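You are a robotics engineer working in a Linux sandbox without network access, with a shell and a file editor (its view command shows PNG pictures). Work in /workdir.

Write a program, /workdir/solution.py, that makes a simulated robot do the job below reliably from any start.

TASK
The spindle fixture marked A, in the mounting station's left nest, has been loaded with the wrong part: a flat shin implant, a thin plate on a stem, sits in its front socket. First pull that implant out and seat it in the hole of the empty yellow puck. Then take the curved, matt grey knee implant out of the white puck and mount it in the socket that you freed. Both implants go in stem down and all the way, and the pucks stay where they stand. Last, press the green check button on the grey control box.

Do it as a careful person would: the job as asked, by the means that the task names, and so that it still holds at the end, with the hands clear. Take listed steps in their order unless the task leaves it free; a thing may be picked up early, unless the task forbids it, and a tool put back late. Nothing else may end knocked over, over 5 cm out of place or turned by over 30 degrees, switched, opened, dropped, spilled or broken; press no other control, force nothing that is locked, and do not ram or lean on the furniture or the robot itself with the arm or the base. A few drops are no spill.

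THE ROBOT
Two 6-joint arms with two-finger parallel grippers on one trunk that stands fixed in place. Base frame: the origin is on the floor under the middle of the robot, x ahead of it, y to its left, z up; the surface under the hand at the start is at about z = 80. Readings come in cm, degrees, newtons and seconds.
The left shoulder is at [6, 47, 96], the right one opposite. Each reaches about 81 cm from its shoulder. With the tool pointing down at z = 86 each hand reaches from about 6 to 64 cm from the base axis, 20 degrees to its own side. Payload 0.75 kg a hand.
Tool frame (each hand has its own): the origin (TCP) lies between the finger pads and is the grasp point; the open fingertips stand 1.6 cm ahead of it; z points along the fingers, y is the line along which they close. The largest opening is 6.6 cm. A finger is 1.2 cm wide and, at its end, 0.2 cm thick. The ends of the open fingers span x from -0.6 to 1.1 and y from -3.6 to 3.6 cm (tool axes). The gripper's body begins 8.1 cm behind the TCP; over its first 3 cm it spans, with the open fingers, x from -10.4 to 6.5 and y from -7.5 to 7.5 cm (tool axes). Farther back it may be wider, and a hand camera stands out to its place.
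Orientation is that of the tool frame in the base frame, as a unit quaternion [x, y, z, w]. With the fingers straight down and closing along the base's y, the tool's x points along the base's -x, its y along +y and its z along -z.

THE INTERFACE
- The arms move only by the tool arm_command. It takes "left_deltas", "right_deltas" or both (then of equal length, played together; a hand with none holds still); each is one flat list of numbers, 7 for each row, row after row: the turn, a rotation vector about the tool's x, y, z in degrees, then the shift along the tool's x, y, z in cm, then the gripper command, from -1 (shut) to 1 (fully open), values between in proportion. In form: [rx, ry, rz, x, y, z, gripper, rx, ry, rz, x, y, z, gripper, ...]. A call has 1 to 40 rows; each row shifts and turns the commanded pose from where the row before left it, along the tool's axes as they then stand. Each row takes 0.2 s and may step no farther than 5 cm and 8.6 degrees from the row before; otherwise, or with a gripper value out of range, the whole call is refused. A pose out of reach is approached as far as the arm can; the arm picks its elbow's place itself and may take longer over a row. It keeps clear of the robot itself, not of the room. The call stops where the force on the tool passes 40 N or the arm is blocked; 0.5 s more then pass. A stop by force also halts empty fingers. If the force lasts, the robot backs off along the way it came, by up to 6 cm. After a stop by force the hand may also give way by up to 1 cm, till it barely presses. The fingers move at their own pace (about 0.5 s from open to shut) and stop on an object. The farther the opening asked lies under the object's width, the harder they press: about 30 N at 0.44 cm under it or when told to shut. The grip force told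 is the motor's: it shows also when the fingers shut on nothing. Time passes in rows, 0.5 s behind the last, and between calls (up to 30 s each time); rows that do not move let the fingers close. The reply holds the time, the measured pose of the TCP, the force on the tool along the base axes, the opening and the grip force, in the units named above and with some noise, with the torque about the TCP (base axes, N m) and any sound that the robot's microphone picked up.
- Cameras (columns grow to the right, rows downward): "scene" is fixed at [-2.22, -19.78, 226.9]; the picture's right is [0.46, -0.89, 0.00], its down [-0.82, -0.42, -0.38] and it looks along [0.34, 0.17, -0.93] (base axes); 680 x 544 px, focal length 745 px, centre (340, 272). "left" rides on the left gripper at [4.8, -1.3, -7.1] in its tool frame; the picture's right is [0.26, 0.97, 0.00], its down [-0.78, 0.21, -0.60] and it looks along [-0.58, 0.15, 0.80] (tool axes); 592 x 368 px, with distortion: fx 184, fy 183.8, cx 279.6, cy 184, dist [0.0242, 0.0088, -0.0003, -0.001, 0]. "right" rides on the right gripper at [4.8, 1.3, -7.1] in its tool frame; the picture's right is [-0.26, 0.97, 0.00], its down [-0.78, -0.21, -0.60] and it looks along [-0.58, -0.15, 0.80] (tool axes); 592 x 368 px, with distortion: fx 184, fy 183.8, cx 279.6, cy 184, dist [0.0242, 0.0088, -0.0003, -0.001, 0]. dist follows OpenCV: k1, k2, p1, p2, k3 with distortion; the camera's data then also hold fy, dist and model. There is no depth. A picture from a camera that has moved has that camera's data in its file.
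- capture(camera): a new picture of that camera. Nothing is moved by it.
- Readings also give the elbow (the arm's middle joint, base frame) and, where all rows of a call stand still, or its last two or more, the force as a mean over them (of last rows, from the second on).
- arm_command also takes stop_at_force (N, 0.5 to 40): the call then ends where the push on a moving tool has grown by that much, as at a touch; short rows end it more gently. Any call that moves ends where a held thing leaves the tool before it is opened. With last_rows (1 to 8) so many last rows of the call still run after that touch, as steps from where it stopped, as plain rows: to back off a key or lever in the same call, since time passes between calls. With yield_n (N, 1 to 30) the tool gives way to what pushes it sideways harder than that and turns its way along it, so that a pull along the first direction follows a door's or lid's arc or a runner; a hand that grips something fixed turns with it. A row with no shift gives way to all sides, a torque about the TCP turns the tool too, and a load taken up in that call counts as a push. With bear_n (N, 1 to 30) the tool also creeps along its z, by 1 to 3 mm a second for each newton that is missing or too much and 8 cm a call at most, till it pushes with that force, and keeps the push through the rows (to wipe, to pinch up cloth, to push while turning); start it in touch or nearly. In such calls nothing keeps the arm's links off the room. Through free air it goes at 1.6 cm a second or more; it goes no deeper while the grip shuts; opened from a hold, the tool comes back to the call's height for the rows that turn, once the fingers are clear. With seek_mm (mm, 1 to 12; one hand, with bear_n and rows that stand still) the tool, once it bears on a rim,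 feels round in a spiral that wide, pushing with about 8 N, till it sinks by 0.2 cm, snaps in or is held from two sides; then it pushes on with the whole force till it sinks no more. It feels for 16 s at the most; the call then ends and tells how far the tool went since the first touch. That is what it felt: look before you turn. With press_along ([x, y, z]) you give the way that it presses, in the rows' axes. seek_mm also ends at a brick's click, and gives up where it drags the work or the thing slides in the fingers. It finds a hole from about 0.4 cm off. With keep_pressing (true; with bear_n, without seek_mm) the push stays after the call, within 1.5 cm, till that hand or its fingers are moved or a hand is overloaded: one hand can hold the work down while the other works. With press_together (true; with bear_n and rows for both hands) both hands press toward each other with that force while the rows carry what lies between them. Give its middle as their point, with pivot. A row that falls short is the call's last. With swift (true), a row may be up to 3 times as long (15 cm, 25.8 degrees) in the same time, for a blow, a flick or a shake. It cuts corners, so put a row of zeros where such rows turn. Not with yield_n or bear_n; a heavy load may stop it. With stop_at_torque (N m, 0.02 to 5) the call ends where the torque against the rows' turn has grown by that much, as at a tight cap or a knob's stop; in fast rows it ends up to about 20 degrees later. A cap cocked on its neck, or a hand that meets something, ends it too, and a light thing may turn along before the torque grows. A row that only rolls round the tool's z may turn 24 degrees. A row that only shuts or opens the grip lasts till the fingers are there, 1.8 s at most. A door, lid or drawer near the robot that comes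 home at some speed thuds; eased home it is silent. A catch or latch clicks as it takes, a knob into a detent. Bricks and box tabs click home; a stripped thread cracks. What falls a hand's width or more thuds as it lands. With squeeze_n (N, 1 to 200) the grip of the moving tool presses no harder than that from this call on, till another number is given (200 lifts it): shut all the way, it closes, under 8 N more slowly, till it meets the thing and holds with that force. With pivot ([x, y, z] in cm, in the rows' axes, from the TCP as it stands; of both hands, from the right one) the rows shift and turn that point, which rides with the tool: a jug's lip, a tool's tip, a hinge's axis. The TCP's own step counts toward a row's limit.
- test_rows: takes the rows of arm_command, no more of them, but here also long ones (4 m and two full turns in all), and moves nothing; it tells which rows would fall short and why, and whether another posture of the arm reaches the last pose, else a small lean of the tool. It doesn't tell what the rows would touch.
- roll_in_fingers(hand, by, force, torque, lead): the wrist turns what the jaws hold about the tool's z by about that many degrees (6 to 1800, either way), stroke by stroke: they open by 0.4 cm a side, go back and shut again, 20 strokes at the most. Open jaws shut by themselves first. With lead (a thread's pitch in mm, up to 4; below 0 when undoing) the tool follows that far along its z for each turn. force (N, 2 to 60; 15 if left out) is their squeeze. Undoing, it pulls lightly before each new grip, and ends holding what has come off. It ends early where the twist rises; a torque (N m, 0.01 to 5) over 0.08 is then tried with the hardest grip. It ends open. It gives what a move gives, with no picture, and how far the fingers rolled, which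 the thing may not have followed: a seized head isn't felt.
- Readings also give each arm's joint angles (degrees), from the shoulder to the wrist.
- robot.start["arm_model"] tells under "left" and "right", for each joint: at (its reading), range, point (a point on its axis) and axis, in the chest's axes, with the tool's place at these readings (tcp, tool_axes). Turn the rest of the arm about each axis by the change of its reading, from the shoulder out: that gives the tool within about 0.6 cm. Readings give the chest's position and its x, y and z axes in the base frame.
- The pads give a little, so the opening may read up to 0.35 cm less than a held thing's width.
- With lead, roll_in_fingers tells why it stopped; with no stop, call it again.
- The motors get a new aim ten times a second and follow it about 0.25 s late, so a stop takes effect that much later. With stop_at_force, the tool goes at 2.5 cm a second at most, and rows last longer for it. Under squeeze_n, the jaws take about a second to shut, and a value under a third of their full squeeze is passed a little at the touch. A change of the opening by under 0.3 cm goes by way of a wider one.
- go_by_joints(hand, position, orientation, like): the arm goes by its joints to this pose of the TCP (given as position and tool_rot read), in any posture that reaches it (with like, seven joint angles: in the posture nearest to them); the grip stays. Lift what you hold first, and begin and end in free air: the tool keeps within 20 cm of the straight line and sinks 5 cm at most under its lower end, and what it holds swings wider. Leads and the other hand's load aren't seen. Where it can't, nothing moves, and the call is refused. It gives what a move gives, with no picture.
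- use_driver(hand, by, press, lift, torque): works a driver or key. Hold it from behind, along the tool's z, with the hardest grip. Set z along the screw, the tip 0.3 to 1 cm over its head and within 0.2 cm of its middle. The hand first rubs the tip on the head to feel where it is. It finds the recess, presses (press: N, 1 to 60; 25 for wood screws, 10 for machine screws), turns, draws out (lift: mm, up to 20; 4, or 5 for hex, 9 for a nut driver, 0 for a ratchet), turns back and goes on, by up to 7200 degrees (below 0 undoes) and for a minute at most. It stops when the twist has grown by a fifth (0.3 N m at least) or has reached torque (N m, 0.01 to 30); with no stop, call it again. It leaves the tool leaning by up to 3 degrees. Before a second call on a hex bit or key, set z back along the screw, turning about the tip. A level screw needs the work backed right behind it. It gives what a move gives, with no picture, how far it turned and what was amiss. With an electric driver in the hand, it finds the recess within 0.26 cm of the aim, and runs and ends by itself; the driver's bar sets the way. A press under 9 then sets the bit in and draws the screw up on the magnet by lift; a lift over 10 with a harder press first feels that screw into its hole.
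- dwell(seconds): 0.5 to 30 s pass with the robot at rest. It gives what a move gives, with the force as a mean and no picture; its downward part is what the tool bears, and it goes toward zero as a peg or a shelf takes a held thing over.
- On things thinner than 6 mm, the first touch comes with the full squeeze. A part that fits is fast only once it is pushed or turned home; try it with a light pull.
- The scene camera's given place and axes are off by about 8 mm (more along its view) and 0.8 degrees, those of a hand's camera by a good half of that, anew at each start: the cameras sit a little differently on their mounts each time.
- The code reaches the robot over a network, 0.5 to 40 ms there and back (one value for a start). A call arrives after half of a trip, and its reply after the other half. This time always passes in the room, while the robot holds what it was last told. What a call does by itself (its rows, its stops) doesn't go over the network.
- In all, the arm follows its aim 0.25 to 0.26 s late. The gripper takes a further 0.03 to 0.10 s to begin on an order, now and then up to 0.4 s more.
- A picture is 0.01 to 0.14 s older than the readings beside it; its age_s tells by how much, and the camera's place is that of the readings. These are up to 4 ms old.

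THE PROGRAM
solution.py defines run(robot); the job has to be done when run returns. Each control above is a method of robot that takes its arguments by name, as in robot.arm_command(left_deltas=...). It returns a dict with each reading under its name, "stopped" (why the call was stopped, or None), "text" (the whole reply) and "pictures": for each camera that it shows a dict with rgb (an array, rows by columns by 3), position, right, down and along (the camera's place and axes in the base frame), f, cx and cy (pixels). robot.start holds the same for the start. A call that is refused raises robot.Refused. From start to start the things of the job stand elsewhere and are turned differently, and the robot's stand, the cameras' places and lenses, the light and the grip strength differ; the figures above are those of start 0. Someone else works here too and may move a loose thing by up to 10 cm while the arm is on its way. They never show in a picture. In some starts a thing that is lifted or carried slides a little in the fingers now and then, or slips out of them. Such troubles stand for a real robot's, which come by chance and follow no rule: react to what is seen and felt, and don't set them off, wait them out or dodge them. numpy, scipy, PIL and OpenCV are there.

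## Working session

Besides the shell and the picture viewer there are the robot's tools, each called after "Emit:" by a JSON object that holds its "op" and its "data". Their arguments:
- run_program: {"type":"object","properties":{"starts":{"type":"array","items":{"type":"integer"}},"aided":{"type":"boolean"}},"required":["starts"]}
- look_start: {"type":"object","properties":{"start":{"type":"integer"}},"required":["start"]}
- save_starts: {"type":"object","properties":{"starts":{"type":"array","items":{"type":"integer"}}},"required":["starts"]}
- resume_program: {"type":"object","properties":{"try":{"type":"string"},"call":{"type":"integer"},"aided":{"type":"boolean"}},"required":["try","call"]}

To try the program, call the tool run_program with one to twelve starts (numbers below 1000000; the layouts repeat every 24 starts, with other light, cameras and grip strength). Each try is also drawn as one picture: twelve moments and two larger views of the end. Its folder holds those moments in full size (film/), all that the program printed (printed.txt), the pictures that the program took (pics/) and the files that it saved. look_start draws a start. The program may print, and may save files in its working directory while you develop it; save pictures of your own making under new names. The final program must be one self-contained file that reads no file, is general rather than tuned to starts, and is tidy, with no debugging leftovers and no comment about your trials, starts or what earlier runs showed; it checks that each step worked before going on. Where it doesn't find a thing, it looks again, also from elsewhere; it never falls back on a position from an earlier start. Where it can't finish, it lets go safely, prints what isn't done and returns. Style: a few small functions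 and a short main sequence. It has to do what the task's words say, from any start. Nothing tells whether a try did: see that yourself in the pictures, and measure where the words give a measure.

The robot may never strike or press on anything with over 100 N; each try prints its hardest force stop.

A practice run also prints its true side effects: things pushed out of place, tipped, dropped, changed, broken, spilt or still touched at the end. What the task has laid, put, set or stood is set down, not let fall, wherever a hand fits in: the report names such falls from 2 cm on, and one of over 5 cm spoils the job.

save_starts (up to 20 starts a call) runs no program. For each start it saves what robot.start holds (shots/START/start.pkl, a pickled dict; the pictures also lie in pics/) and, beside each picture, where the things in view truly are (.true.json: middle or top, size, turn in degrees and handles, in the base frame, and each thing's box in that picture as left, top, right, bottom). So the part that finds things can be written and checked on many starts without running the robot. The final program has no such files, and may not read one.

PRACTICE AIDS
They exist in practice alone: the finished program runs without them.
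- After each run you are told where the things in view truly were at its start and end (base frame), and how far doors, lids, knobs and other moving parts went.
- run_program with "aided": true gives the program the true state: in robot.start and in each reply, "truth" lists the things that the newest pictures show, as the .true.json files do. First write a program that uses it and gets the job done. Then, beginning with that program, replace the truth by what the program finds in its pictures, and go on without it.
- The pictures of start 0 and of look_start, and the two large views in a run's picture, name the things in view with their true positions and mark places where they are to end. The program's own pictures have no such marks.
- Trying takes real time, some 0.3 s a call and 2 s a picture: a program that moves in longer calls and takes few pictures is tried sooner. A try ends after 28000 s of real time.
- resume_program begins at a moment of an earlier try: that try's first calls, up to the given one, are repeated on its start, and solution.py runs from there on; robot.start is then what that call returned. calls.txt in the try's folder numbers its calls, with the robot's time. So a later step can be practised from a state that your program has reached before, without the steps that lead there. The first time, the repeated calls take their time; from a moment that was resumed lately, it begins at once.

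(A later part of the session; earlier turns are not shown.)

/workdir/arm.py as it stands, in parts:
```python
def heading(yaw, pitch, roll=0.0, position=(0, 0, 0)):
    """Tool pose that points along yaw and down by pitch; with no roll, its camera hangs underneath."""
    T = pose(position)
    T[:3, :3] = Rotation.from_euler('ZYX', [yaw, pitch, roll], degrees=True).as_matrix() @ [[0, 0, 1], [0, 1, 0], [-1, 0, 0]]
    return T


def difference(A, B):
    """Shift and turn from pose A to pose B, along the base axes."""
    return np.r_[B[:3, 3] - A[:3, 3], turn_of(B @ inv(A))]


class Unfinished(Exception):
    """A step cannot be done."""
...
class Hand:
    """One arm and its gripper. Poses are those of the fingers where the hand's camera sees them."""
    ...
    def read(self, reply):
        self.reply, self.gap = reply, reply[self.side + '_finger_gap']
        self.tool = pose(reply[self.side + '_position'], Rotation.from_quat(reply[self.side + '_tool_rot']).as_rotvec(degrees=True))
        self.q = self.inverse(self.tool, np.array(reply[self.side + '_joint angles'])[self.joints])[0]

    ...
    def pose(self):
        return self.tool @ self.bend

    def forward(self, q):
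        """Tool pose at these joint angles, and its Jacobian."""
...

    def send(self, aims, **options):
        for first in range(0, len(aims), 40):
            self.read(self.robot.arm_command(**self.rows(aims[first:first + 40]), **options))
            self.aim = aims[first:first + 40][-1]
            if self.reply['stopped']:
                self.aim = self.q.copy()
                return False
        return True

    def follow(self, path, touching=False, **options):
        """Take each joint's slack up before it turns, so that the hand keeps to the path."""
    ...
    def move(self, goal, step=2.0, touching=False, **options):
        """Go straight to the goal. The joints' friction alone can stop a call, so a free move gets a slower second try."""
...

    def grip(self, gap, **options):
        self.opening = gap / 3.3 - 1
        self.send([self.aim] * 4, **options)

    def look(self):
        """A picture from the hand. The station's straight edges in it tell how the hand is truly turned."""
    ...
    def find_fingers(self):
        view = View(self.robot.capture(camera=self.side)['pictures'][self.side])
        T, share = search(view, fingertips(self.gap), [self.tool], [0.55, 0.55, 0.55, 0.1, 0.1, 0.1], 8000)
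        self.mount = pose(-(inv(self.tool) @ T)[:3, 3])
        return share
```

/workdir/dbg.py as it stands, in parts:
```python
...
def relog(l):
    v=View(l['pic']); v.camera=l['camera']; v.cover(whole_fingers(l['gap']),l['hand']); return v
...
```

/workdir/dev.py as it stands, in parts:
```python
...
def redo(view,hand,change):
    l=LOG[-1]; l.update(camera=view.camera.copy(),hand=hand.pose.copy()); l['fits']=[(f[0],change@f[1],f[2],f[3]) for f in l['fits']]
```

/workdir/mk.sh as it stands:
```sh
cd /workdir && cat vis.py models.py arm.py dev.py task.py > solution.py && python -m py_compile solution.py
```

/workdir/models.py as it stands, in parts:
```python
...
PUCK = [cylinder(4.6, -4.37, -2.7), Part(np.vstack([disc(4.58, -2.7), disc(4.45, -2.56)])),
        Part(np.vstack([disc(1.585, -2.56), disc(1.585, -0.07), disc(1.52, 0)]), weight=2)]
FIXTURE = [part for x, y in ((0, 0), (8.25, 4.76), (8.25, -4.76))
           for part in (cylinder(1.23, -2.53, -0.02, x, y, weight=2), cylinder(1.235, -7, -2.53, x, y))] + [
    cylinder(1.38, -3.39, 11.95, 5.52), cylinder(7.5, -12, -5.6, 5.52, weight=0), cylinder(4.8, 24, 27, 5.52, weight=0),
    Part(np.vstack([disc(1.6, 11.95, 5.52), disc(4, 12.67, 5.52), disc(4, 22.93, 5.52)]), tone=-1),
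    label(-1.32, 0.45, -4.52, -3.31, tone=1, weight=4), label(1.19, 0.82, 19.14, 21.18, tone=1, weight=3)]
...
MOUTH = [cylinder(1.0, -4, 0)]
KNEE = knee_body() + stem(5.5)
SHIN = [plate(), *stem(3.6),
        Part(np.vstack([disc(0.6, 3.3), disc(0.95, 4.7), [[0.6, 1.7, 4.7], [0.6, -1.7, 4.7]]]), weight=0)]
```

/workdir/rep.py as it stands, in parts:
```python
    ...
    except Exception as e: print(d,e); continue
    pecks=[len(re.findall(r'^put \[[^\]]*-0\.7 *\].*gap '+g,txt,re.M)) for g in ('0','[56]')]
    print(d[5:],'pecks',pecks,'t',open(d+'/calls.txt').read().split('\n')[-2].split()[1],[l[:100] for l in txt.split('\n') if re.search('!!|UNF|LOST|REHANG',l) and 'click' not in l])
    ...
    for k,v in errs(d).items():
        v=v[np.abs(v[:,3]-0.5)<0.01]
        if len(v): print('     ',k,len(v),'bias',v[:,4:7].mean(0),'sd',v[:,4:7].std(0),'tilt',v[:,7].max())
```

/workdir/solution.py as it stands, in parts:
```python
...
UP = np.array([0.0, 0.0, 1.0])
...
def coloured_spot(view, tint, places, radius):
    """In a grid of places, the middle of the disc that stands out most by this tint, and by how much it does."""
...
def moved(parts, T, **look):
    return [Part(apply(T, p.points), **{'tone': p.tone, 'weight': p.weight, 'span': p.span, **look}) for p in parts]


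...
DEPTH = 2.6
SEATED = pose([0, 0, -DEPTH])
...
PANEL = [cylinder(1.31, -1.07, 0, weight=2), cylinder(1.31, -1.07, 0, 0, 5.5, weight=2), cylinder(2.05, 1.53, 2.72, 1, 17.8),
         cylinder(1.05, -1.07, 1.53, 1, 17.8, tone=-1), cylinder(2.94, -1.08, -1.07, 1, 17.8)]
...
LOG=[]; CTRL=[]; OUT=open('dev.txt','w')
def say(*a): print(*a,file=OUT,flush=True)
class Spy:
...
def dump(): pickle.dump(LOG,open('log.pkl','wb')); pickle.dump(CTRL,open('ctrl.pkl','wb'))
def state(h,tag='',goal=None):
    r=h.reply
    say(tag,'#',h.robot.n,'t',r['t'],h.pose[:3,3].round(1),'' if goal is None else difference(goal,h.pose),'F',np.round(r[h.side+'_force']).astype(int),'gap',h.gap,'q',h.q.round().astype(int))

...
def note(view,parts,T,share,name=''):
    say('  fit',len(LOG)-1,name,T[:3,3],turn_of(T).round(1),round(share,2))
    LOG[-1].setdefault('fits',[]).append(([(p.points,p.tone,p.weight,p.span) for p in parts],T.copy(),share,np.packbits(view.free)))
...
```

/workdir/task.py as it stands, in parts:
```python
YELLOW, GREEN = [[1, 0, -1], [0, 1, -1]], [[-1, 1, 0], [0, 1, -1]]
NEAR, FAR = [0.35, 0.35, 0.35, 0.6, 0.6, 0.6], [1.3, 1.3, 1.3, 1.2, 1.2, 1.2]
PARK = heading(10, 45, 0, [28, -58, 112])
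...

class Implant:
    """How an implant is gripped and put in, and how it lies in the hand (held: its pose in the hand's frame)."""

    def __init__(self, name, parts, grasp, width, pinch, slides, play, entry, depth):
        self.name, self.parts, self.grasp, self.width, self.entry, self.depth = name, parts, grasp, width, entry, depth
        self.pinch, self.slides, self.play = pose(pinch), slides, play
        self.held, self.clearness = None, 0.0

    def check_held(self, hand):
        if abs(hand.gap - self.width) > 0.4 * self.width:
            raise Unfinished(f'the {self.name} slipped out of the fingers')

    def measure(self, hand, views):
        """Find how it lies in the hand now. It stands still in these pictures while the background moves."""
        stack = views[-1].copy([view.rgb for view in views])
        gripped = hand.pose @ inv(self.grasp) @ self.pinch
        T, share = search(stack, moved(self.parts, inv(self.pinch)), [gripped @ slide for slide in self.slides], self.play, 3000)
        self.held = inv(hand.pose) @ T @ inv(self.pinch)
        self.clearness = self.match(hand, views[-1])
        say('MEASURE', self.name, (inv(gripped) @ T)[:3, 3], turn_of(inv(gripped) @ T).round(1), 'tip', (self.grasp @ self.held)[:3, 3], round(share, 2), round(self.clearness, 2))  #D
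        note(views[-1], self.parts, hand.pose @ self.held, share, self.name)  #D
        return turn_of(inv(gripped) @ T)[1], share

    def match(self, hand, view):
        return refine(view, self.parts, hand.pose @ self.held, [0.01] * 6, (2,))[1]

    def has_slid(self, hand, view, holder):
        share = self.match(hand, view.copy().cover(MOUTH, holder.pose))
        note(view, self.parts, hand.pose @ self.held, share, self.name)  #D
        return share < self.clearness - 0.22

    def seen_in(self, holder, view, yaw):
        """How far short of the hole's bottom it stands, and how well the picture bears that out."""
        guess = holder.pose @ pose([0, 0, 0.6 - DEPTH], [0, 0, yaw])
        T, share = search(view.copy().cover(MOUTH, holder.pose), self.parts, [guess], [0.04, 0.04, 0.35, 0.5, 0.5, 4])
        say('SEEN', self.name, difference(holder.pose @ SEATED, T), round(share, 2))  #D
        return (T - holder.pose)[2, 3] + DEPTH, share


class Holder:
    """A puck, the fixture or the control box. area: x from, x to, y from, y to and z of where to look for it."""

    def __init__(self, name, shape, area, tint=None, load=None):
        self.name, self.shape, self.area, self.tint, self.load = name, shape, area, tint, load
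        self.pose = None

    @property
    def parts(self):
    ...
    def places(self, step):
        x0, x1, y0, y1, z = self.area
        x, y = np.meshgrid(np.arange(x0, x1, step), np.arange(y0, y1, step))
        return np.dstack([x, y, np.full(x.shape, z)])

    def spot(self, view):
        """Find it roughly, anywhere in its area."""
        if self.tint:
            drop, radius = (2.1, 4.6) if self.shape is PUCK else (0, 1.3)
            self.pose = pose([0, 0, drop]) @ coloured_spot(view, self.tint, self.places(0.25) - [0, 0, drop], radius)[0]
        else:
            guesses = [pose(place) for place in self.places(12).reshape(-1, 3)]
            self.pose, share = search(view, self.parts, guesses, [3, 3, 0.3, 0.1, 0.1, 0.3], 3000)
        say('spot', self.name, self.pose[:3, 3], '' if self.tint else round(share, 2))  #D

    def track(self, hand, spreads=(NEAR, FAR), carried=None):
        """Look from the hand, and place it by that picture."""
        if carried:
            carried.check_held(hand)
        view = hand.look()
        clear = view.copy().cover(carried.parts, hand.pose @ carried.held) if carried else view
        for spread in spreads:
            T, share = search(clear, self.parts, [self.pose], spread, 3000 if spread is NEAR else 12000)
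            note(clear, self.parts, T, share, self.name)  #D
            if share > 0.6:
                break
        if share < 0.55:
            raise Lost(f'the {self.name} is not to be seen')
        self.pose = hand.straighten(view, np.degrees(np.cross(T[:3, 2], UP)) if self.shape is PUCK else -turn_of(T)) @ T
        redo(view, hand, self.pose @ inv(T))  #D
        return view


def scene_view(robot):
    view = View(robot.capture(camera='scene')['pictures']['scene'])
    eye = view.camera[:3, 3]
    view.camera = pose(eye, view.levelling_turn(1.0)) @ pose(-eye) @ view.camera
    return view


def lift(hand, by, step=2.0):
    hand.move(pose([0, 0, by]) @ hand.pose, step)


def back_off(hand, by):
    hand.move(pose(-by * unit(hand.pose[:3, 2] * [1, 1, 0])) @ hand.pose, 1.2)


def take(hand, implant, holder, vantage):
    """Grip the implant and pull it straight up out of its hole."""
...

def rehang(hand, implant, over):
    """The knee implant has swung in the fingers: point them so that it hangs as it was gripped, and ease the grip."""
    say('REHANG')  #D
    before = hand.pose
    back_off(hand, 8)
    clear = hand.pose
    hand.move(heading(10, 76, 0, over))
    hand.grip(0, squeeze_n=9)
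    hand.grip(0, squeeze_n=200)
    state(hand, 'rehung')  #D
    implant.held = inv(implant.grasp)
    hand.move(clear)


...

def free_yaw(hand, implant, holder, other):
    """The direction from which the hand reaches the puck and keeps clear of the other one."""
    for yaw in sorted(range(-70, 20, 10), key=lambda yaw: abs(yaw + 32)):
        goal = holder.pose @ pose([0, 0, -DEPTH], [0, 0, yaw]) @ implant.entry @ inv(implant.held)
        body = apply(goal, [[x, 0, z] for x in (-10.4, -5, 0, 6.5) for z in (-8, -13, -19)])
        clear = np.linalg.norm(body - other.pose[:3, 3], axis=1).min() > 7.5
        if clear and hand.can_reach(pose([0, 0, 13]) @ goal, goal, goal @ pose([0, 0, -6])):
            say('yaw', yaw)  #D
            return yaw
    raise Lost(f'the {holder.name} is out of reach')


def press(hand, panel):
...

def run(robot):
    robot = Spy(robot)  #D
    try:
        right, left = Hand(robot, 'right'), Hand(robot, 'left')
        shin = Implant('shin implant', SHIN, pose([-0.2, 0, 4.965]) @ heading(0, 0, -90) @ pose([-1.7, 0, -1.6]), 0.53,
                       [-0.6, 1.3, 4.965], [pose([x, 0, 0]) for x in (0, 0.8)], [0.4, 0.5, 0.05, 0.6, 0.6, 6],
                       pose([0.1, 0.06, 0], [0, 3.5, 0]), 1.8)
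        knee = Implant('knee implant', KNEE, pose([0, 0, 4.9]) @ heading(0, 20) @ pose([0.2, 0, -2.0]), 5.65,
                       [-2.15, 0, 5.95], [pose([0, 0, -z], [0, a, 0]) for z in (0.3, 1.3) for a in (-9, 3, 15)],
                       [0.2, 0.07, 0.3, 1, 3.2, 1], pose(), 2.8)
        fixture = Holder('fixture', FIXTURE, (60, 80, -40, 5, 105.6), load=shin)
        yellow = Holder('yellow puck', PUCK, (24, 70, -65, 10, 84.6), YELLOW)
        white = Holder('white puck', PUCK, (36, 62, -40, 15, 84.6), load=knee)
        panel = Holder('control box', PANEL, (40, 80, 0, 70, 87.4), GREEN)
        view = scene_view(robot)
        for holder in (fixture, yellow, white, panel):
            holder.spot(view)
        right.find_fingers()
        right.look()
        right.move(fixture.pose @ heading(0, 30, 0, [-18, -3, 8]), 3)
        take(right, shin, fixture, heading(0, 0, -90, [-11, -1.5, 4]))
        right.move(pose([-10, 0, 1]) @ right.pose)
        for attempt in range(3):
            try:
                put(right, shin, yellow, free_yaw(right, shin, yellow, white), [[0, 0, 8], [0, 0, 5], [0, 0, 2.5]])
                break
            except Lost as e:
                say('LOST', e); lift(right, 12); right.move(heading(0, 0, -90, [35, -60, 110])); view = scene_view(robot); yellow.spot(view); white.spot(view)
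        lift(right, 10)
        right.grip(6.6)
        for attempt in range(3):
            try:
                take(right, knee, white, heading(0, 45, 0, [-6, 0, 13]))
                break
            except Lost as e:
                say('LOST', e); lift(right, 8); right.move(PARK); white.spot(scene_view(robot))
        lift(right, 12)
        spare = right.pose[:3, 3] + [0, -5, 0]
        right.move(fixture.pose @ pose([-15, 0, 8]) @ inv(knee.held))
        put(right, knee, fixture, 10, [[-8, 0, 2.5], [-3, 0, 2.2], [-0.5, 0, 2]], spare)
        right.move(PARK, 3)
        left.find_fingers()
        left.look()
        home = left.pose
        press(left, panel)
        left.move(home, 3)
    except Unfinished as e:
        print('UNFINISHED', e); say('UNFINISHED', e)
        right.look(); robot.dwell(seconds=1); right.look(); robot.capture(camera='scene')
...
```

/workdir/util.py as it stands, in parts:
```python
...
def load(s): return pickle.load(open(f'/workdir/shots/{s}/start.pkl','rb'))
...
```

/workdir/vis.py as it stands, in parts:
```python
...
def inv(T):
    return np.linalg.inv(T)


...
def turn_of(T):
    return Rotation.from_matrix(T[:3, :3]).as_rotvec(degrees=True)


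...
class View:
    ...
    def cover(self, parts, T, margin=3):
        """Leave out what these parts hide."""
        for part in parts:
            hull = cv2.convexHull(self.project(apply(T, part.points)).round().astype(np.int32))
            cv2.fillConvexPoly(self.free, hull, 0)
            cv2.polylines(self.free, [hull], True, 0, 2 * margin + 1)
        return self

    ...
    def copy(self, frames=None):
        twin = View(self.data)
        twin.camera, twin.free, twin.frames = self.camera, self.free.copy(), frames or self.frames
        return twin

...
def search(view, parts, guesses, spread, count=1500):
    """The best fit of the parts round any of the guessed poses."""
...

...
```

View /workdir/mine/a.png

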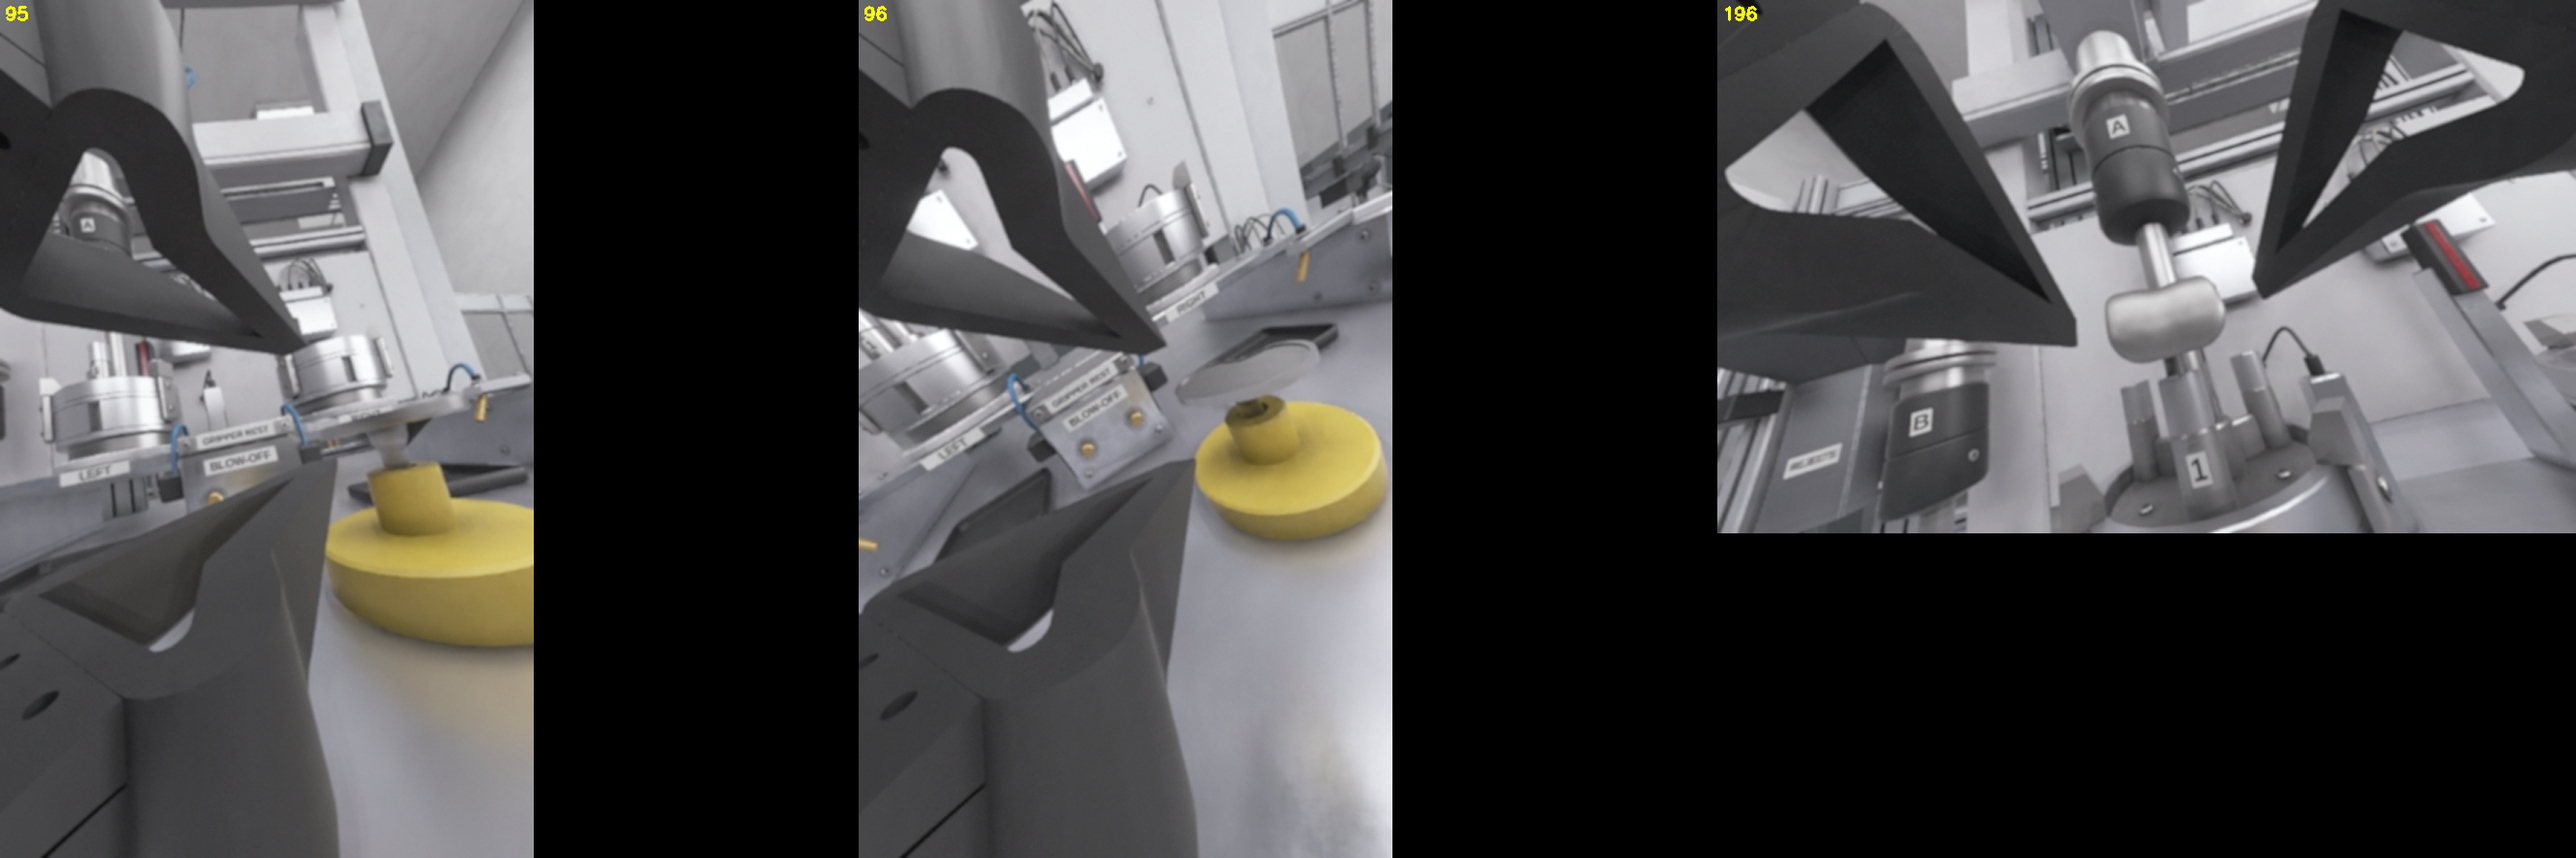

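```bash
cd /workdir && for r in 024_start12 024_start16; do grep "^   go" runs/$r/dev.txt | python -c "
import sys,re,numpy as np,collections
d=collections.defaultdict(list)
for l in sys.stdin:
    z=float(re.search(r'go \[(.*?)\]',l).group(1).split()[2]); shin=bool(re.search(r'\[[-\d.]+, ',l))
    d[shin,z].append(float(l.split()[-1]))
for k in sorted(d): print(k,np.round(d[k],2))
"; done
python - <<'EOF'
from dbg import *
L=pickle.load(open('runs/024_start12/log.pkl','rb'))
def seen(i,shape,parts,H,yaw):
    v=relog(L[i]); T,s0=search(v.copy().cover(parts,H@pose([0,0,-2.6],[0,0,yaw])),shape,[H],[1.3,1.3,1.3,1.2,1.2,1.2],12000)
    for dz in (0,0.6):
        I,s=search(v.copy().cover(MOUTH,T),parts,[T@pose([0,0,dz-2.6],[0,0,yaw])],[0.04,0.04,0.35,0.5,0.5,6]); print(i,round(s0,2),(inv(T)@I)[:3,3],turn_of(I),round(s,2))
H=L[94]['fits'][0][1]; H=pose(H[:3,3])
for i in (95,96): seen(i,PUCK,SHIN,H,-36)
H=L[195]['fits'][0][1]
for i in (195,196): seen(i,FIXTURE,KNEE,H,10)
EOF
```

```text
(False, -2.8) [0.81]
(False, -1.0) [0.6  0.73 0.19 0.79 0.5  0.64]
(False, -0.7) [0.54 0.57 0.27 0.6  0.45]
(False, -0.6) [0.58 0.37 0.62 0.36 0.57 0.49 0.5  0.34 0.57 0.53 0.7 ]
(False, -0.5) [0.6  0.32 0.61 0.39 0.55 0.52 0.53 0.31 0.49 0.56 0.53]
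(False, 0.6) [0.5  0.29 0.59 0.47 0.55 0.6  0.52 0.33 0.32 0.58 0.53]
(False, 1.5) [0.48 0.3  0.53 0.49 0.52 0.58 0.41 0.25 0.51 0.6  0.68]
(False, 2.3) [0.37 0.4  0.57 0.36 0.54 0.65 0.39 0.32 0.43 0.29]
(False, 2.4) [0.38 0.61 0.54 0.4  0.48 0.55]
(True, -1.8) [0.69]
(True, -1.0) [0.61 0.66 0.33 0.44 0.45 0.66 0.68 0.6  0.67 0.7 ]
(True, -0.7) [0.41]
(True, -0.6) [0.6  0.66 0.42 0.48 0.75 0.72 0.47 0.79 0.56 0.53 0.53]
(True, -0.5) [0.54 0.33 0.38 0.41 0.54 0.6  0.42 0.39 0.49 0.5  0.53]
(True, 0.6) [0.58 0.54 0.51 0.45 0.62 0.58 0.66 0.7  0.71 0.7  0.72]
(True, 1.5) [0.48 0.4  0.53 0.39 0.54 0.59 0.6  0.51 0.5  0.7  0.6 ]
(True, 2.3) [0.63 0.56 0.46 0.47 0.62 0.56 0.57 0.67 0.63 0.66]
(True, -1.0) [0.64 0.68 0.42 0.57 0.49 0.65 0.69 0.47 0.57]
(True, -0.7) [0.52 0.65 0.69]
(True, -0.6) [0.62 0.5  0.65 0.69 0.6  0.57 0.54 0.71 0.54 0.58 0.69 0.6 ]
(True, -0.5) [0.71 0.57 0.69 0.66 0.53 0.51 0.28 0.45 0.46 0.51 0.71 0.53]
(True, 0.6) [0.67 0.72 0.46 0.48 0.63 0.64 0.7  0.53 0.62 0.66 0.78 0.75]
(True, 1.5) [0.67 0.69 0.63 0.6  0.64 0.57 0.56 0.67 0.48 0.67 0.66 0.68]
(True, 2.3) [0.71 0.74 0.44 0.7  0.61 0.52 0.5  0.63 0.43 0.38 0.72]
95 0.82 [ 0.03  0.06 -2.69] [ -0.54  -0.62 -29.51] 0.54
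95 0.82 [ 0.04  0.05 -2.65] [ -0.59   0.78 -37.78] 0.51
96 0.83 [ 0.08  0.02 -2.54] [  0.27  -0.67 -44.67] 0.6
96 0.83 [ 0.03  0.06 -2.56] [  0.65   0.28 -41.94] 0.56
195 0.74 [-0.02  0.05 -2.51] [-0.28  0.45 11.31] 0.9
195 0.74 [-0.06  0.04 -2.52] [-0.29  0.76 11.28] 0.89
196 0.72 [ 0.02  0.03 -2.56] [-0.52  0.31 10.45] 0.81
196 0.72 [-0.08  0.03 -2.58] [-0.27  0.78 10.2 ] 0.84
```

```bash
cd /workdir && python - <<'EOF'
s=open('task_v23.py').read()
a=s.index('class Implant:'); b=s.index('class Holder:')
s=s[:a]+'''class Implant:
    """How an implant is gripped, how it may slide in the fingers, and how it is put in (held: its pose in the hand)."""
    held = None

    def check_held(self, hand):
        if abs(hand.gap - self.width) > 0.4 * self.width:
            raise Unfinished(f'the {self.name} slipped out of the fingers')

    def measure(self, hand, views):
        """Find how it lies in the hand now: it stands still in these pictures while the background moves."""
        self.check_held(hand)
        stack = views[-1].copy([view.rgb for view in views])
        gripped = hand.pose @ inv(self.grasp) @ self.pinch
        T, share = search(stack, moved(self.parts, inv(self.pinch)), [gripped @ slide for slide in self.slides], self.play, 3000)
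        self.held = inv(hand.pose) @ T @ inv(self.pinch)
        say('MEASURE', self.name, (inv(gripped) @ T)[:3, 3], turn_of(inv(gripped) @ T).round(1), 'tip', (self.grasp @ self.held)[:3, 3], round(share, 2), hand.gap)  #D
        note(views[-1], self.parts, hand.pose @ self.held, share, self.name)  #D
        return turn_of(inv(gripped) @ T)[1], share

    def seen_in(self, holder, view, yaw):
        """How far short of the hole's bottom it stands, and how well the picture bears that out."""
        guesses = [holder.pose @ pose([0, 0, short - DEPTH], [0, 0, yaw]) for short in (0.1, 0.9)]
        T, share = search(view.copy().cover(MOUTH, holder.pose), self.parts, guesses, [0.04, 0.04, 0.2, 1.2, 1.2, 5])
        say('SEEN', self.name, difference(holder.pose @ SEATED, T), round(share, 2))  #D
        note(view, self.parts, T, share, self.name)  #D
        return (T - holder.pose)[2, 3] + DEPTH, share


class Shin(Implant):
    """Pinched flat by its plate, from the front."""
    name, parts, width, depth = 'shin implant', SHIN, 0.53, 1.8
    grasp = pose([-0.2, 0, 4.965]) @ heading(0, 0, -90) @ pose([-1.7, 0, -1.6])
    pinch, slides, play = pose([-0.6, 1.3, 4.965]), [pose(), pose([0.8, 0, 0])], [0.4, 0.5, 0.05, 0.6, 0.6, 6]
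    sweep, overshoot = np.array([1.0, 0, 0]), 0.35
    showing = [[-2, 0, 5], [0, 1, 4], [0, 0, 2.5]]
    review = heading(0, 30, -90, [0, 0, 1]) @ pose([-2.5, 0, -8])


class Knee(Implant):
    """Pinched across its width, from the front."""
    name, parts, width, depth = 'knee implant', KNEE, 5.65, 2.8
    grasp = pose([0, 0, 4.9]) @ heading(0, 20) @ pose([0.2, 0, -2.0])
    pinch, play = pose([-2.15, 0, 5.95]), [0.2, 0.07, 0.3, 1, 3.2, 1]
    slides = [pose([0, 0, -drop], [0, swing, 0]) for drop in (0.3, 1.3) for swing in (-9, 3, 15)]
    sweep, overshoot = np.array([0, 1.0, 0]), 0.55
    showing = [[-10, -7.5, 6], [-8, -6, 5.5], [-7, -5, 4]]
    review = pose([-7, 0, 0]) @ SEATED @ grasp


'''+s[b:]
a=s.index('def rehang('); b=s.index('def free_yaw')
s=s[:a]+'''def rehang(hand, implant):
    """The knee implant has swung in the fingers: point them so that it hangs as it was gripped, and ease the grip."""
    say('REHANG')  #D
    before = hand.pose
    hand.move(heading(10, 76, 0, [44, -22, 100]))
    hand.grip(0, squeeze_n=9)
    hand.grip(0, squeeze_n=200)
    state(hand, 'rehung')  #D
    implant.held = inv(implant.grasp)
    hand.move(before)


def put(hand, implant, holder, yaw):
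    """Lean the stem, draw its low edge across the hole till it drops in, stand it up, push it down and let go."""
    def go(place, lean=0, step=1.0):
        goal = pose(turn=[0, 0, yaw]) @ pose(place, lean * np.cross(UP, implant.sweep))
        hand.move(holder.pose @ goal @ inv(implant.held), step, touching=place[2] < 0)

    def guide(place, lean=0, step=1.0):
        go(place, lean, step)
        view = holder.track(hand, carried=implant)
        tip = inv(holder.pose @ pose(turn=[0, 0, yaw])) @ hand.pose @ implant.held
        state(hand, f'put {np.round(place, 2)} tip {tip[:3, 3]} {turn_of(tip).round(1)}')  #D
        LOG[-1].update(place=place, tip=hand.pose @ implant.held, hole=holder.pose, yaw=yaw, name=implant.name)  #D
        return view, tip[:3, 3]

    def show(place):
        go(place, step=2)
        return hand.look() if holder.shape is FIXTURE else holder.track(hand, (FAR,), implant)

    for aside in (0, 0, 0.2, -0.2, 0, 0.35, -0.35, 0):
        swing, share = implant.measure(hand, [show(place) for place in implant.showing])
        if isinstance(implant, Knee):
            if swing > 12 or share < 0.6:
                rehang(hand, implant)
                continue
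            go([-3, 0, 2.4])
            holder.track(hand, (FAR,), implant)
        middle = aside * np.cross(UP, implant.sweep)
        start = middle - 0.35 * implant.sweep
        guide(start + 1.5 * UP, 12)
        for _ in range(3):
            if np.linalg.norm((guide(start + 0.6 * UP, 12, 0.5)[1] - start)[:2]) < 0.2:
                break
        go(start - 0.5 * UP, 12, 0.5)
        guide(middle + implant.overshoot * implant.sweep - 0.6 * UP, 12, 0.2)
        if guide(-0.9 * UP, 0, 0.5)[1][2] < -0.45:
            view, tip = guide(-implant.depth * UP, 0, 0.5)
            if implant.seen_in(holder, view, yaw)[1] > 0.45 and tip[2] < 0.8 - implant.depth:
                break
        go(2.3 * UP, 0, 0.6)
    else:
        raise Unfinished(f'the {implant.name} does not go into the {holder.name}')
    hand.grip(min(implant.width + 3.5, 6.6))
    implant.held = None
    back_off(hand, 6)


def check_seated(hand, implant, holder, yaw):
    hand.move(holder.pose @ pose(turn=[0, 0, yaw]) @ implant.review)
    view = hand.look()
    covered = view.copy().cover(implant.parts, holder.pose @ pose([0, 0, -DEPTH], [0, 0, yaw]))
    holder.pose, share = search(covered, holder.parts, [holder.pose], FAR, 12000)
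    short, share = implant.seen_in(holder, view, yaw)
    holder.load = implant


def look_again(robot, hand, holder, implant, attempt):
    """Withdraw, swing the arm out of the scene camera's view, and search the holder's whole area."""
    if holder.shape is FIXTURE:
        if implant.held is not None:
            lift(hand, max(0, 2.3 + (holder.pose - hand.pose @ implant.held)[2, 3]), 0.6)
        back_off(hand, 10)
    else:
        lift(hand, max(0, 102 - hand.pose[2, 3]), 1)
    views = [hand.look()]
    if holder.shape is PUCK:
        hand.swing(10 - 15 * attempt)
    holder.spot(views + [scene_view(robot)])


def persist(robot, hand, holder, implant, step):
    """Do a step at a holder; each time that it is not where it was, find it anew."""
    for attempt in range(3):
        try:
            return step()
        except Lost as e:
            say('LOST', e)  #D
            look_again(robot, hand, holder, implant, attempt)
    return step()


'''+s[b:]
s=s.replace("pose([0, 0, -DEPTH], [0, 0, yaw]) @ implant.entry @ inv(implant.held)","pose([0, 0, -DEPTH], [0, 0, yaw]) @ inv(implant.held)")
a=s.index('    def spot(self'); b=s.index('    def track(')
s=s[:a]+'''    def spot(self, views):
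        """Find it roughly, anywhere in its area, in whichever picture shows it best."""
        self.pose = max((self.find_in(view) for view in views), key=lambda fit: fit[1])[0]
        say('spot', self.name, self.pose[:3, 3])  #D

    def find_in(self, view):
        if not self.tint:
            guesses = [pose(place) for place in self.places(12).reshape(-1, 3)]
            fit = search(view, self.parts, guesses, [3, 3, 0.3, 0.1, 0.1, 0.3], 3000)
            say('  find', self.name, fit[0][:3, 3], round(fit[1], 2))  #D
            return fit
        drop, radius = (2.1, 4.6) if self.shape is PUCK else (0, 1.3)
        guess = pose([0, 0, drop]) @ coloured_spot(view, self.tint, self.places(0.25) - [0, 0, drop], radius)[0]
        fit = search(view, self.parts, [guess], [0.6, 0.6, 0.3, 0.1, 0.1, 0.3])
        say('  find', self.name, guess[:3, 3], fit[0][:3, 3], round(fit[1], 2))  #D
        return fit

'''+s[b:]
a=s.index('def run(robot)')
s=s[:a]+'''def run(robot):
    robot = Spy(robot)  #D
    try:
        right, left = Hand(robot, 'right'), Hand(robot, 'left')
        shin, knee = Shin(), Knee()
        fixture = Holder('fixture', FIXTURE, (60, 80, -40, 5, 105.6), load=shin)
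        yellow = Holder('yellow puck', PUCK, (24, 70, -65, 10, 84.6), YELLOW)
        white = Holder('white puck', PUCK, (36, 62, -40, 15, 84.6), load=knee)
        panel = Holder('control box', PANEL, (40, 80, 0, 70, 87.4), GREEN)
        views = [scene_view(robot)]
        for holder in (fixture, yellow, white, panel):
            holder.spot(views)
        right.find_fingers()
        right.look()
        right.move(fixture.pose @ heading(0, 30, 0, [-18, -3, 8]), 3)
        persist(robot, right, fixture, shin, lambda: take(right, shin, fixture, heading(0, 0, -90, [-11, -1.5, 4])))
        right.move(pose([-10, 0, 1]) @ right.pose)
        def seat_shin():
            yaw = free_yaw(right, shin, yellow, white)
            put(right, shin, yellow, yaw)
            return yaw
        check_seated(right, shin, yellow, persist(robot, right, yellow, shin, seat_shin))
        lift(right, 8)
        right.grip(6.6)
        persist(robot, right, white, knee, lambda: take(right, knee, white, heading(0, 45, 0, [-6, 0, 13])))
        lift(right, 12)
        right.move(fixture.pose @ pose([-17, -5, 8], [0, 0, 10]) @ inv(knee.held))
        persist(robot, right, fixture, knee, lambda: put(right, knee, fixture, 10))
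        check_seated(right, knee, fixture, 10)
        right.move(PARK, 3)
        left.find_fingers()
        left.look()
        home = left.pose
        persist(robot, left, panel, knee, lambda: press(left, panel))
        left.move(home, 3)
    except Unfinished as e:
        print('UNFINISHED', e); say('UNFINISHED', e)
        right.look(); robot.dwell(seconds=1); right.look(); robot.capture(camera='scene')
    finally:
        dump()
'''
open('task.py','w').write(s)
s=open('arm.py').read()
s=s.replace('''    def grip(self''','''    def swing(self, angle):
        """Turn the whole arm about its shoulder's upright axis, to this reading."""
        self.follow([np.r_[a, self.q[1:]] for a in np.linspace(self.q[0], angle, 2 + int(abs(angle - self.q[0]) / 3))[1:]])

    def grip(self''')
open('arm.py','w').write(s)
s=open('rep.py').read()
s=s.replace(r"-0\.7 *\]",r"-0\.9 *\]").replace("v[:,3]-0.5","v[:,3]-0.6")
open('rep.py','w').write(s)
EOF
sh mk.sh && python -c "import ast;ast.parse(open('solution.py').read())"; tail -3 runs/024_start16/dev.txt | cut -c1-200
```

```text
  fit 99 yellow puck [ 49.59 -24.9   84.68] [ -0.3  -0.  -24.2] 0.84
   go [ 0.08  0.06 -0.7 ] est [0.06 1.36 1.41] [ 7. -1.  0.] true [0.4  1.39 1.42] 7 [ -8 -10  20] [48.6, -24.7] 0.69
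RESULT shin implant 12 0 False
```

```bash
cd /workdir && python - <<'EOF'
s=open('arm.py').read()
s=s.replace('''    def send(self, aims, **options):
        for first''','''    def send(self, aims, **options):
        """Command these joint angles one after another, with rows between where a step would be too long."""
        wanted, aims = aims, []
        for a, b in zip([self.aim] + wanted, wanted):
            way = difference(self.forward(a)[0], self.forward(b)[0])
            aims += list(np.linspace(a, b, 2 + int(max(np.linalg.norm(way[:3]) / 4.5, np.linalg.norm(way[3:]) / 7.5)))[1:])
        for first''')
open('arm.py','w').write(s)
s=open('task.py').read()
s=s.replace('''        redo(view, hand, self.pose @ inv(T))  #D
''','''        redo(view, hand, self.pose @ inv(T))  #D
        if not self.load:
            self.pose = pose(self.pose[:3, 3])
''')
open('task.py','w').write(s)
EOF
sh mk.sh
```

```text
(no output)
```

Emit:
{"op": "run_program", "data": {"starts": [13,14,18,19,20,21], "aided": true}}

```text
start 13: the program ran to its end; ended at 148 s after 105 calls; force stops 0; side effects: none; picture: runs/025_start13/film.png
truly, at the start (base frame, cm): flat shin implant middle [69.4, -19.0, 105.6], turned -90.0 degrees; yellow puck socket top [48.8, -37.8, 82.0], turned 19.0 degrees; matt knee implant middle [44.0, -11.0, 85.9], turned -90.0 degrees; check button middle [61.7, 35.0, 86.8], slid to -0.0 (shut 0.0, open 0.5); carrier puck middle [48.8, -37.8, 82.3], turned 19.0 degrees; emergency stop button middle [62.7, 52.8, 88.7], slid to 0.0 (shut 0.0, open 0.9); nest selector switch middle [62.0, 46.5, 87.1], turned to -40.0 degrees (shut -40.0, open 40.0); turn button middle [61.7, 40.5, 86.8], slid to -0.0 (shut 0.0, open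 0.5)
truly, at the end (base frame, cm): flat shin implant middle [49.2, -38.0, 84.6], turned -121.0 degrees; yellow puck socket top [49.3, -38.1, 82.0], turned 20.0 degrees; matt knee implant middle [69.4, -19.0, 106.9], turned -80.0 degrees; check button middle [61.7, 35.0, 86.8], slid to -0.0 (shut 0.0, open 0.5); carrier puck middle [49.3, -38.1, 82.3], turned 20.0 degrees; emergency stop button middle [62.7, 52.8, 88.7], slid to 0.0 (shut 0.0, open 0.9); nest selector switch middle [62.0, 46.5, 87.1], turned to -40.0 degrees (shut -40.0, open 40.0); turn button middle [61.7, 40.5, 86.8], slid to -0.0 (shut 0.0, open 0.5)
truly, parts that move: check button slides from 0 (shut) to 5 (open) mm: -0 at the start, -0 to 5 on the way, -0 at the end; emergency stop button slides from 0 (shut) to 9 (open) mm: 0 at the start, 0 to 0 on the way, 0 at the end; nest selector switch turns from -40 (shut) to 40 (open) degrees: -40 at the start, -40 to -40 on the way, -40 at the end; turn button slides from 0 (shut) to 5 (open) mm: -0 at the start, -0 to -0 on the way, -0 at the end; left turning nest turns from 0 (shut) to 360 (open) degrees: -0 at the start, -0 to -0 on the way, -0 at the end; right turning nest turns from 0 (shut) to 360 (open) degrees: 0 at the start, 0 to 0 on the way, 0 at the end; middle table drawer slides from 0 (shut) to 380 (open) mm: 0 at the start, 0 to 0 on the way, 0 at the end; hold-down plate slides from 0 (shut) to 80 (open) mm: -0 at the start, -0 to -0 on the way, -0 at the end

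start 14: the program ran to its end; ended at 243 s after 159 calls; force stops 0; side effects: casting is still touched; picture: runs/025_start14/film.png
truly, at the start (base frame, cm): flat shin implant middle [74.4, -24.0, 105.6], turned -90.0 degrees; yellow puck socket top [41.9, -40.0, 82.0], turned -118.0 degrees; matt knee implant middle [49.0, -16.0, 85.9], turned -90.0 degrees; fixture A socket 1 top [74.5, -24.0, 103.0], turned -90.0 degrees; check button middle [66.7, 30.0, 86.8], slid to -0.0 (shut 0.0, open 0.5); carrier puck middle [41.9, -40.0, 82.3], turned -118.0 degrees
truly, at the end (base frame, cm): flat shin implant middle [42.0, -40.1, 84.6], turned -116.0 degrees; yellow puck socket top [42.1, -40.2, 82.0], turned -118.0 degrees; matt knee implant middle [65.7, -30.3, 113.4], turned -76.0 degrees; fixture A socket 1 top [74.5, -24.0, 103.0], turned -90.0 degrees; check button middle [66.7, 30.0, 86.8], slid to -0.0 (shut 0.0, open 0.5); spindle fixture middle [80.0, -24.0, 119.0], turned -90.0 degrees; left turning nest middle [80.0, -24.0, 95.9], turned to -0.0 degrees (shut 0.0, open 360.0); right turning nest middle [80.0, -56.0, 95.9], turned to 0.0 degrees (shut 0.0, open 360.0); catch tray middle [65.5, -25.0, 80.7], turned -90.0 degrees; hold-down plate middle [80.2, -24.0, 152.3], slid to -0.0 (shut 0.0, open 8.0); carrier puck middle [49.1, -15.9, 82.3], turned -90.0 degrees; carrier puck middle [42.1, -40.2, 82.3], turned -118.0 degrees; catch tray middle [65.5, -57.0, 80.7], turned -90.0 degrees
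truly, parts that move: check button slides from 0 (shut) to 5 (open) mm: -0 at the start, -0 to -0 on the way, -0 at the end; left turning nest turns from 0 (shut) to 360 (open) degrees: -0 at the start, -0 to -0 on the way, -0 at the end; right turning nest turns from 0 (shut) to 360 (open) degrees: 0 at the start, 0 to 0 on the way, 0 at the end; middle table drawer slides from 0 (shut) to 380 (open) mm: 0 at the start, 0 to 0 on the way, 0 at the end; hold-down plate slides from 0 (shut) to 80 (open) mm: -0 at the start, -0 to -0 on the way, -0 at the end; main switch turns from 0 (shut) to 90 (open) degrees: 90 at the start, 90 to 90 on the way, 90 at the end; left table drawer slides from 0 (shut) to 380 (open) mm: 0 at the start, 0 to 0 on the way, 0 at the end
UNFINISHED the knee implant does not go into the fixture

start 18: the program ran to its end; ended at 150 s after 106 calls; force stops 0; side effects: none; picture: runs/025_start18/film.png
truly, at the start (base frame, cm): flat shin implant middle [69.4, -14.0, 105.6], turned -90.0 degrees; yellow puck socket top [37.0, -26.7, 82.0], turned 56.0 degrees; matt knee implant middle [44.0, -6.0, 85.9], turned -90.0 degrees; fixture A socket 1 top [69.5, -14.0, 103.0], turned -90.0 degrees; check button middle [61.7, 40.0, 86.8], slid to -0.0 (shut 0.0, open 0.5); carrier puck middle [37.0, -26.7, 82.3], turned 56.0 degrees; turn button middle [61.7, 45.5, 86.8], slid to -0.0 (shut 0.0, open 0.5); nest selector switch middle [62.0, 51.5, 87.1], turned to -40.0 degrees (shut -40.0, open 40.0); emergency stop button middle [62.7, 57.8, 88.7], slid to 0.0 (shut 0.0, open 0.9)
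truly, at the end (base frame, cm): flat shin implant middle [37.1, -26.8, 84.6], turned -133.0 degrees; matt knee implant middle [69.4, -14.0, 106.9], turned -80.0 degrees; check button middle [61.7, 40.0, 86.8], slid to -0.0 (shut 0.0, open 0.5); turn button middle [61.7, 45.5, 86.8], slid to -0.0 (shut 0.0, open 0.5); nest selector switch middle [62.0, 51.5, 87.1], turned to -40.0 degrees (shut -40.0, open 40.0); carrier puck middle [37.2, -26.9, 82.3], turned 55.0 degrees; emergency stop button middle [62.7, 57.8, 88.7], slid to 0.0 (shut 0.0, open 0.9)
truly, parts that move: check button slides from 0 (shut) to 5 (open) mm: -0 at the start, -0 to 5 on the way, -0 at the end; turn button slides from 0 (shut) to 5 (open) mm: -0 at the start, -0 to -0 on the way, -0 at the end; nest selector switch turns from -40 (shut) to 40 (open) degrees: -40 at the start, -40 to -40 on the way, -40 at the end; emergency stop button slides from 0 (shut) to 9 (open) mm: 0 at the start, 0 to 0 on the way, 0 at the end; left turning nest turns from 0 (shut) to 360 (open) degrees: -0 at the start, -0 to -0 on the way, -0 at the end; right turning nest turns from 0 (shut) to 360 (open) degrees: 0 at the start, 0 to 0 on the way, 0 at the end; hold-down plate slides from 0 (shut) to 80 (open) mm: -0 at the start, -0 to -0 on the way, -0 at the end; middle table drawer slides from 0 (shut) to 380 (open) mm: 0 at the start, 0 to 0 on the way, 0 at the end

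start 19: the program ran to its end; ended at 148 s after 105 calls; force stops 0; side effects: none; picture: runs/025_start19/film.png
truly, at the start (base frame, cm): flat shin implant middle [69.4, -19.0, 105.6], turned -90.0 degrees; yellow puck socket top [48.1, -34.8, 82.0], turned 145.0 degrees; matt knee implant middle [44.0, -11.0, 85.9], turned -90.0 degrees; check button middle [61.7, 35.0, 86.8], slid to -0.0 (shut 0.0, open 0.5); carrier puck middle [48.1, -34.8, 82.3], turned 145.0 degrees; emergency stop button middle [62.7, 52.8, 88.7], slid to 0.0 (shut 0.0, open 0.9); nest selector switch middle [62.0, 46.5, 87.1], turned to -40.0 degrees (shut -40.0, open 40.0); turn button middle [61.7, 40.5, 86.8], slid to -0.0 (shut 0.0, open 0.5)
truly, at the end (base frame, cm): flat shin implant middle [48.1, -34.9, 84.6], turned -114.0 degrees; yellow puck socket top [48.2, -35.1, 82.0], turned 145.0 degrees; matt knee implant middle [69.4, -19.0, 106.9], turned -79.0 degrees; check button middle [61.7, 35.0, 86.8], slid to -0.0 (shut 0.0, open 0.5); emergency stop button middle [62.7, 52.8, 88.7], slid to 0.0 (shut 0.0, open 0.9); nest selector switch middle [62.0, 46.5, 87.1], turned to -40.0 degrees (shut -40.0, open 40.0); carrier puck middle [48.2, -35.1, 82.3], turned 145.0 degrees; turn button middle [61.7, 40.5, 86.8], slid to -0.0 (shut 0.0, open 0.5)
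truly, parts that move: check button slides from 0 (shut) to 5 (open) mm: -0 at the start, -0 to 5 on the way, -0 at the end; emergency stop button slides from 0 (shut) to 9 (open) mm: 0 at the start, 0 to 0 on the way, 0 at the end; nest selector switch turns from -40 (shut) to 40 (open) degrees: -40 at the start, -40 to -40 on the way, -40 at the end; turn button slides from 0 (shut) to 5 (open) mm: -0 at the start, -0 to -0 on the way, -0 at the end; left turning nest turns from 0 (shut) to 360 (open) degrees: -0 at the start, -0 to -0 on the way, -0 at the end; right turning nest turns from 0 (shut) to 360 (open) degrees: 0 at the start, 0 to 0 on the way, 0 at the end; hold-down plate slides from 0 (shut) to 80 (open) mm: -0 at the start, -0 to -0 on the way, -0 at the end; middle table drawer slides from 0 (shut) to 380 (open) mm: 0 at the start, 0 to 0 on the way, 0 at the end

start 20: the program ran to its end; ended at 148 s after 105 calls; force stops 0; side effects: none; picture: runs/025_start20/film.png
truly, at the start (base frame, cm): flat shin implant middle [69.4, -19.0, 105.6], turned -90.0 degrees; yellow puck socket top [44.0, -23.4, 82.0], turned 166.0 degrees; matt knee implant middle [44.0, -11.0, 85.9], turned -90.0 degrees; check button middle [61.7, 35.0, 86.8], slid to -0.0 (shut 0.0, open 0.5); emergency stop button middle [62.7, 52.8, 88.7], slid to 0.0 (shut 0.0, open 0.9); nest selector switch middle [62.0, 46.5, 87.1], turned to -40.0 degrees (shut -40.0, open 40.0); turn button middle [61.7, 40.5, 86.8], slid to -0.0 (shut 0.0, open 0.5); carrier puck middle [44.0, -23.4, 82.3], turned 166.0 degrees
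truly, at the end (base frame, cm): flat shin implant middle [44.1, -23.4, 84.6], turned -102.0 degrees; yellow puck socket top [44.3, -23.5, 82.0], turned 166.0 degrees; matt knee implant middle [69.4, -19.0, 106.9], turned -81.0 degrees; check button middle [61.7, 35.0, 86.8], slid to -0.0 (shut 0.0, open 0.5); emergency stop button middle [62.7, 52.8, 88.7], slid to 0.0 (shut 0.0, open 0.9); nest selector switch middle [62.0, 46.5, 87.1], turned to -40.0 degrees (shut -40.0, open 40.0); turn button middle [61.7, 40.5, 86.8], slid to -0.0 (shut 0.0, open 0.5)
truly, parts that move: check button slides from 0 (shut) to 5 (open) mm: -0 at the start, -0 to 5 on the way, -0 at the end; emergency stop button slides from 0 (shut) to 9 (open) mm: 0 at the start, 0 to 0 on the way, 0 at the end; nest selector switch turns from -40 (shut) to 40 (open) degrees: -40 at the start, -40 to -40 on the way, -40 at the end; turn button slides from 0 (shut) to 5 (open) mm: -0 at the start, -0 to -0 on the way, -0 at the end; left turning nest turns from 0 (shut) to 360 (open) degrees: -0 at the start, -0 to -0 on the way, -0 at the end; right turning nest turns from 0 (shut) to 360 (open) degrees: 0 at the start, 0 to 0 on the way, 0 at the end; hold-down plate slides from 0 (shut) to 80 (open) mm: -0 at the start, -0 to -0 on the way, -0 at the end; middle table drawer slides from 0 (shut) to 380 (open) mm: 0 at the start, 0 to 0 on the way, 0 at the end

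start 21: the program ran to its end; ended at 148 s after 105 calls; force stops 0; side effects: none; picture: runs/025_start21/film.png
truly, at the start (base frame, cm): flat shin implant middle [69.4, -24.0, 105.6], turned -90.0 degrees; yellow puck socket top [42.9, -28.9, 82.0], turned -139.0 degrees; matt knee implant middle [44.0, -16.0, 85.9], turned -90.0 degrees; fixture A socket 1 top [69.5, -24.0, 103.0], turned -90.0 degrees; check button middle [61.7, 30.0, 86.8], slid to -0.0 (shut 0.0, open 0.5); carrier puck middle [42.9, -28.9, 82.3], turned -139.0 degrees; emergency stop button middle [62.7, 47.8, 88.7], slid to 0.0 (shut 0.0, open 0.9); nest selector switch middle [62.0, 41.5, 87.1], turned to -40.0 degrees (shut -40.0, open 40.0); turn button middle [61.7, 35.5, 86.8], slid to -0.0 (shut 0.0, open 0.5)
truly, at the end (base frame, cm): flat shin implant middle [43.0, -28.8, 84.6], turned -98.0 degrees; matt knee implant middle [69.4, -24.0, 106.9], turned -80.0 degrees; check button middle [61.7, 30.0, 86.8], slid to -0.0 (shut 0.0, open 0.5); emergency stop button middle [62.7, 47.8, 88.7], slid to 0.0 (shut 0.0, open 0.9); nest selector switch middle [62.0, 41.5, 87.1], turned to -40.0 degrees (shut -40.0, open 40.0); turn button middle [61.7, 35.5, 86.8], slid to -0.0 (shut 0.0, open 0.5); carrier puck middle [43.2, -28.9, 82.3], turned -139.0 degrees
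truly, parts that move: check button slides from 0 (shut) to 5 (open) mm: -0 at the start, -0 to 5 on the way, -0 at the end; emergency stop button slides from 0 (shut) to 9 (open) mm: 0 at the start, 0 to 0 on the way, 0 at the end; nest selector switch turns from -40 (shut) to 40 (open) degrees: -40 at the start, -40 to -40 on the way, -40 at the end; turn button slides from 0 (shut) to 5 (open) mm: -0 at the start, -0 to -0 on the way, -0 at the end; left turning nest turns from 0 (shut) to 360 (open) degrees: -0 at the start, -0.1 to -0 on the way, -0.1 at the end; right turning nest turns from 0 (shut) to 360 (open) degrees: 0 at the start, 0 to 0 on the way, 0 at the end; hold-down plate slides from 0 (shut) to 80 (open) mm: -0 at the start, -0 to -0 on the way, -0 at the end; middle table drawer slides from 0 (shut) to 380 (open) mm: 0 at the start, 0 to 0 on the way, 0 at the end
```

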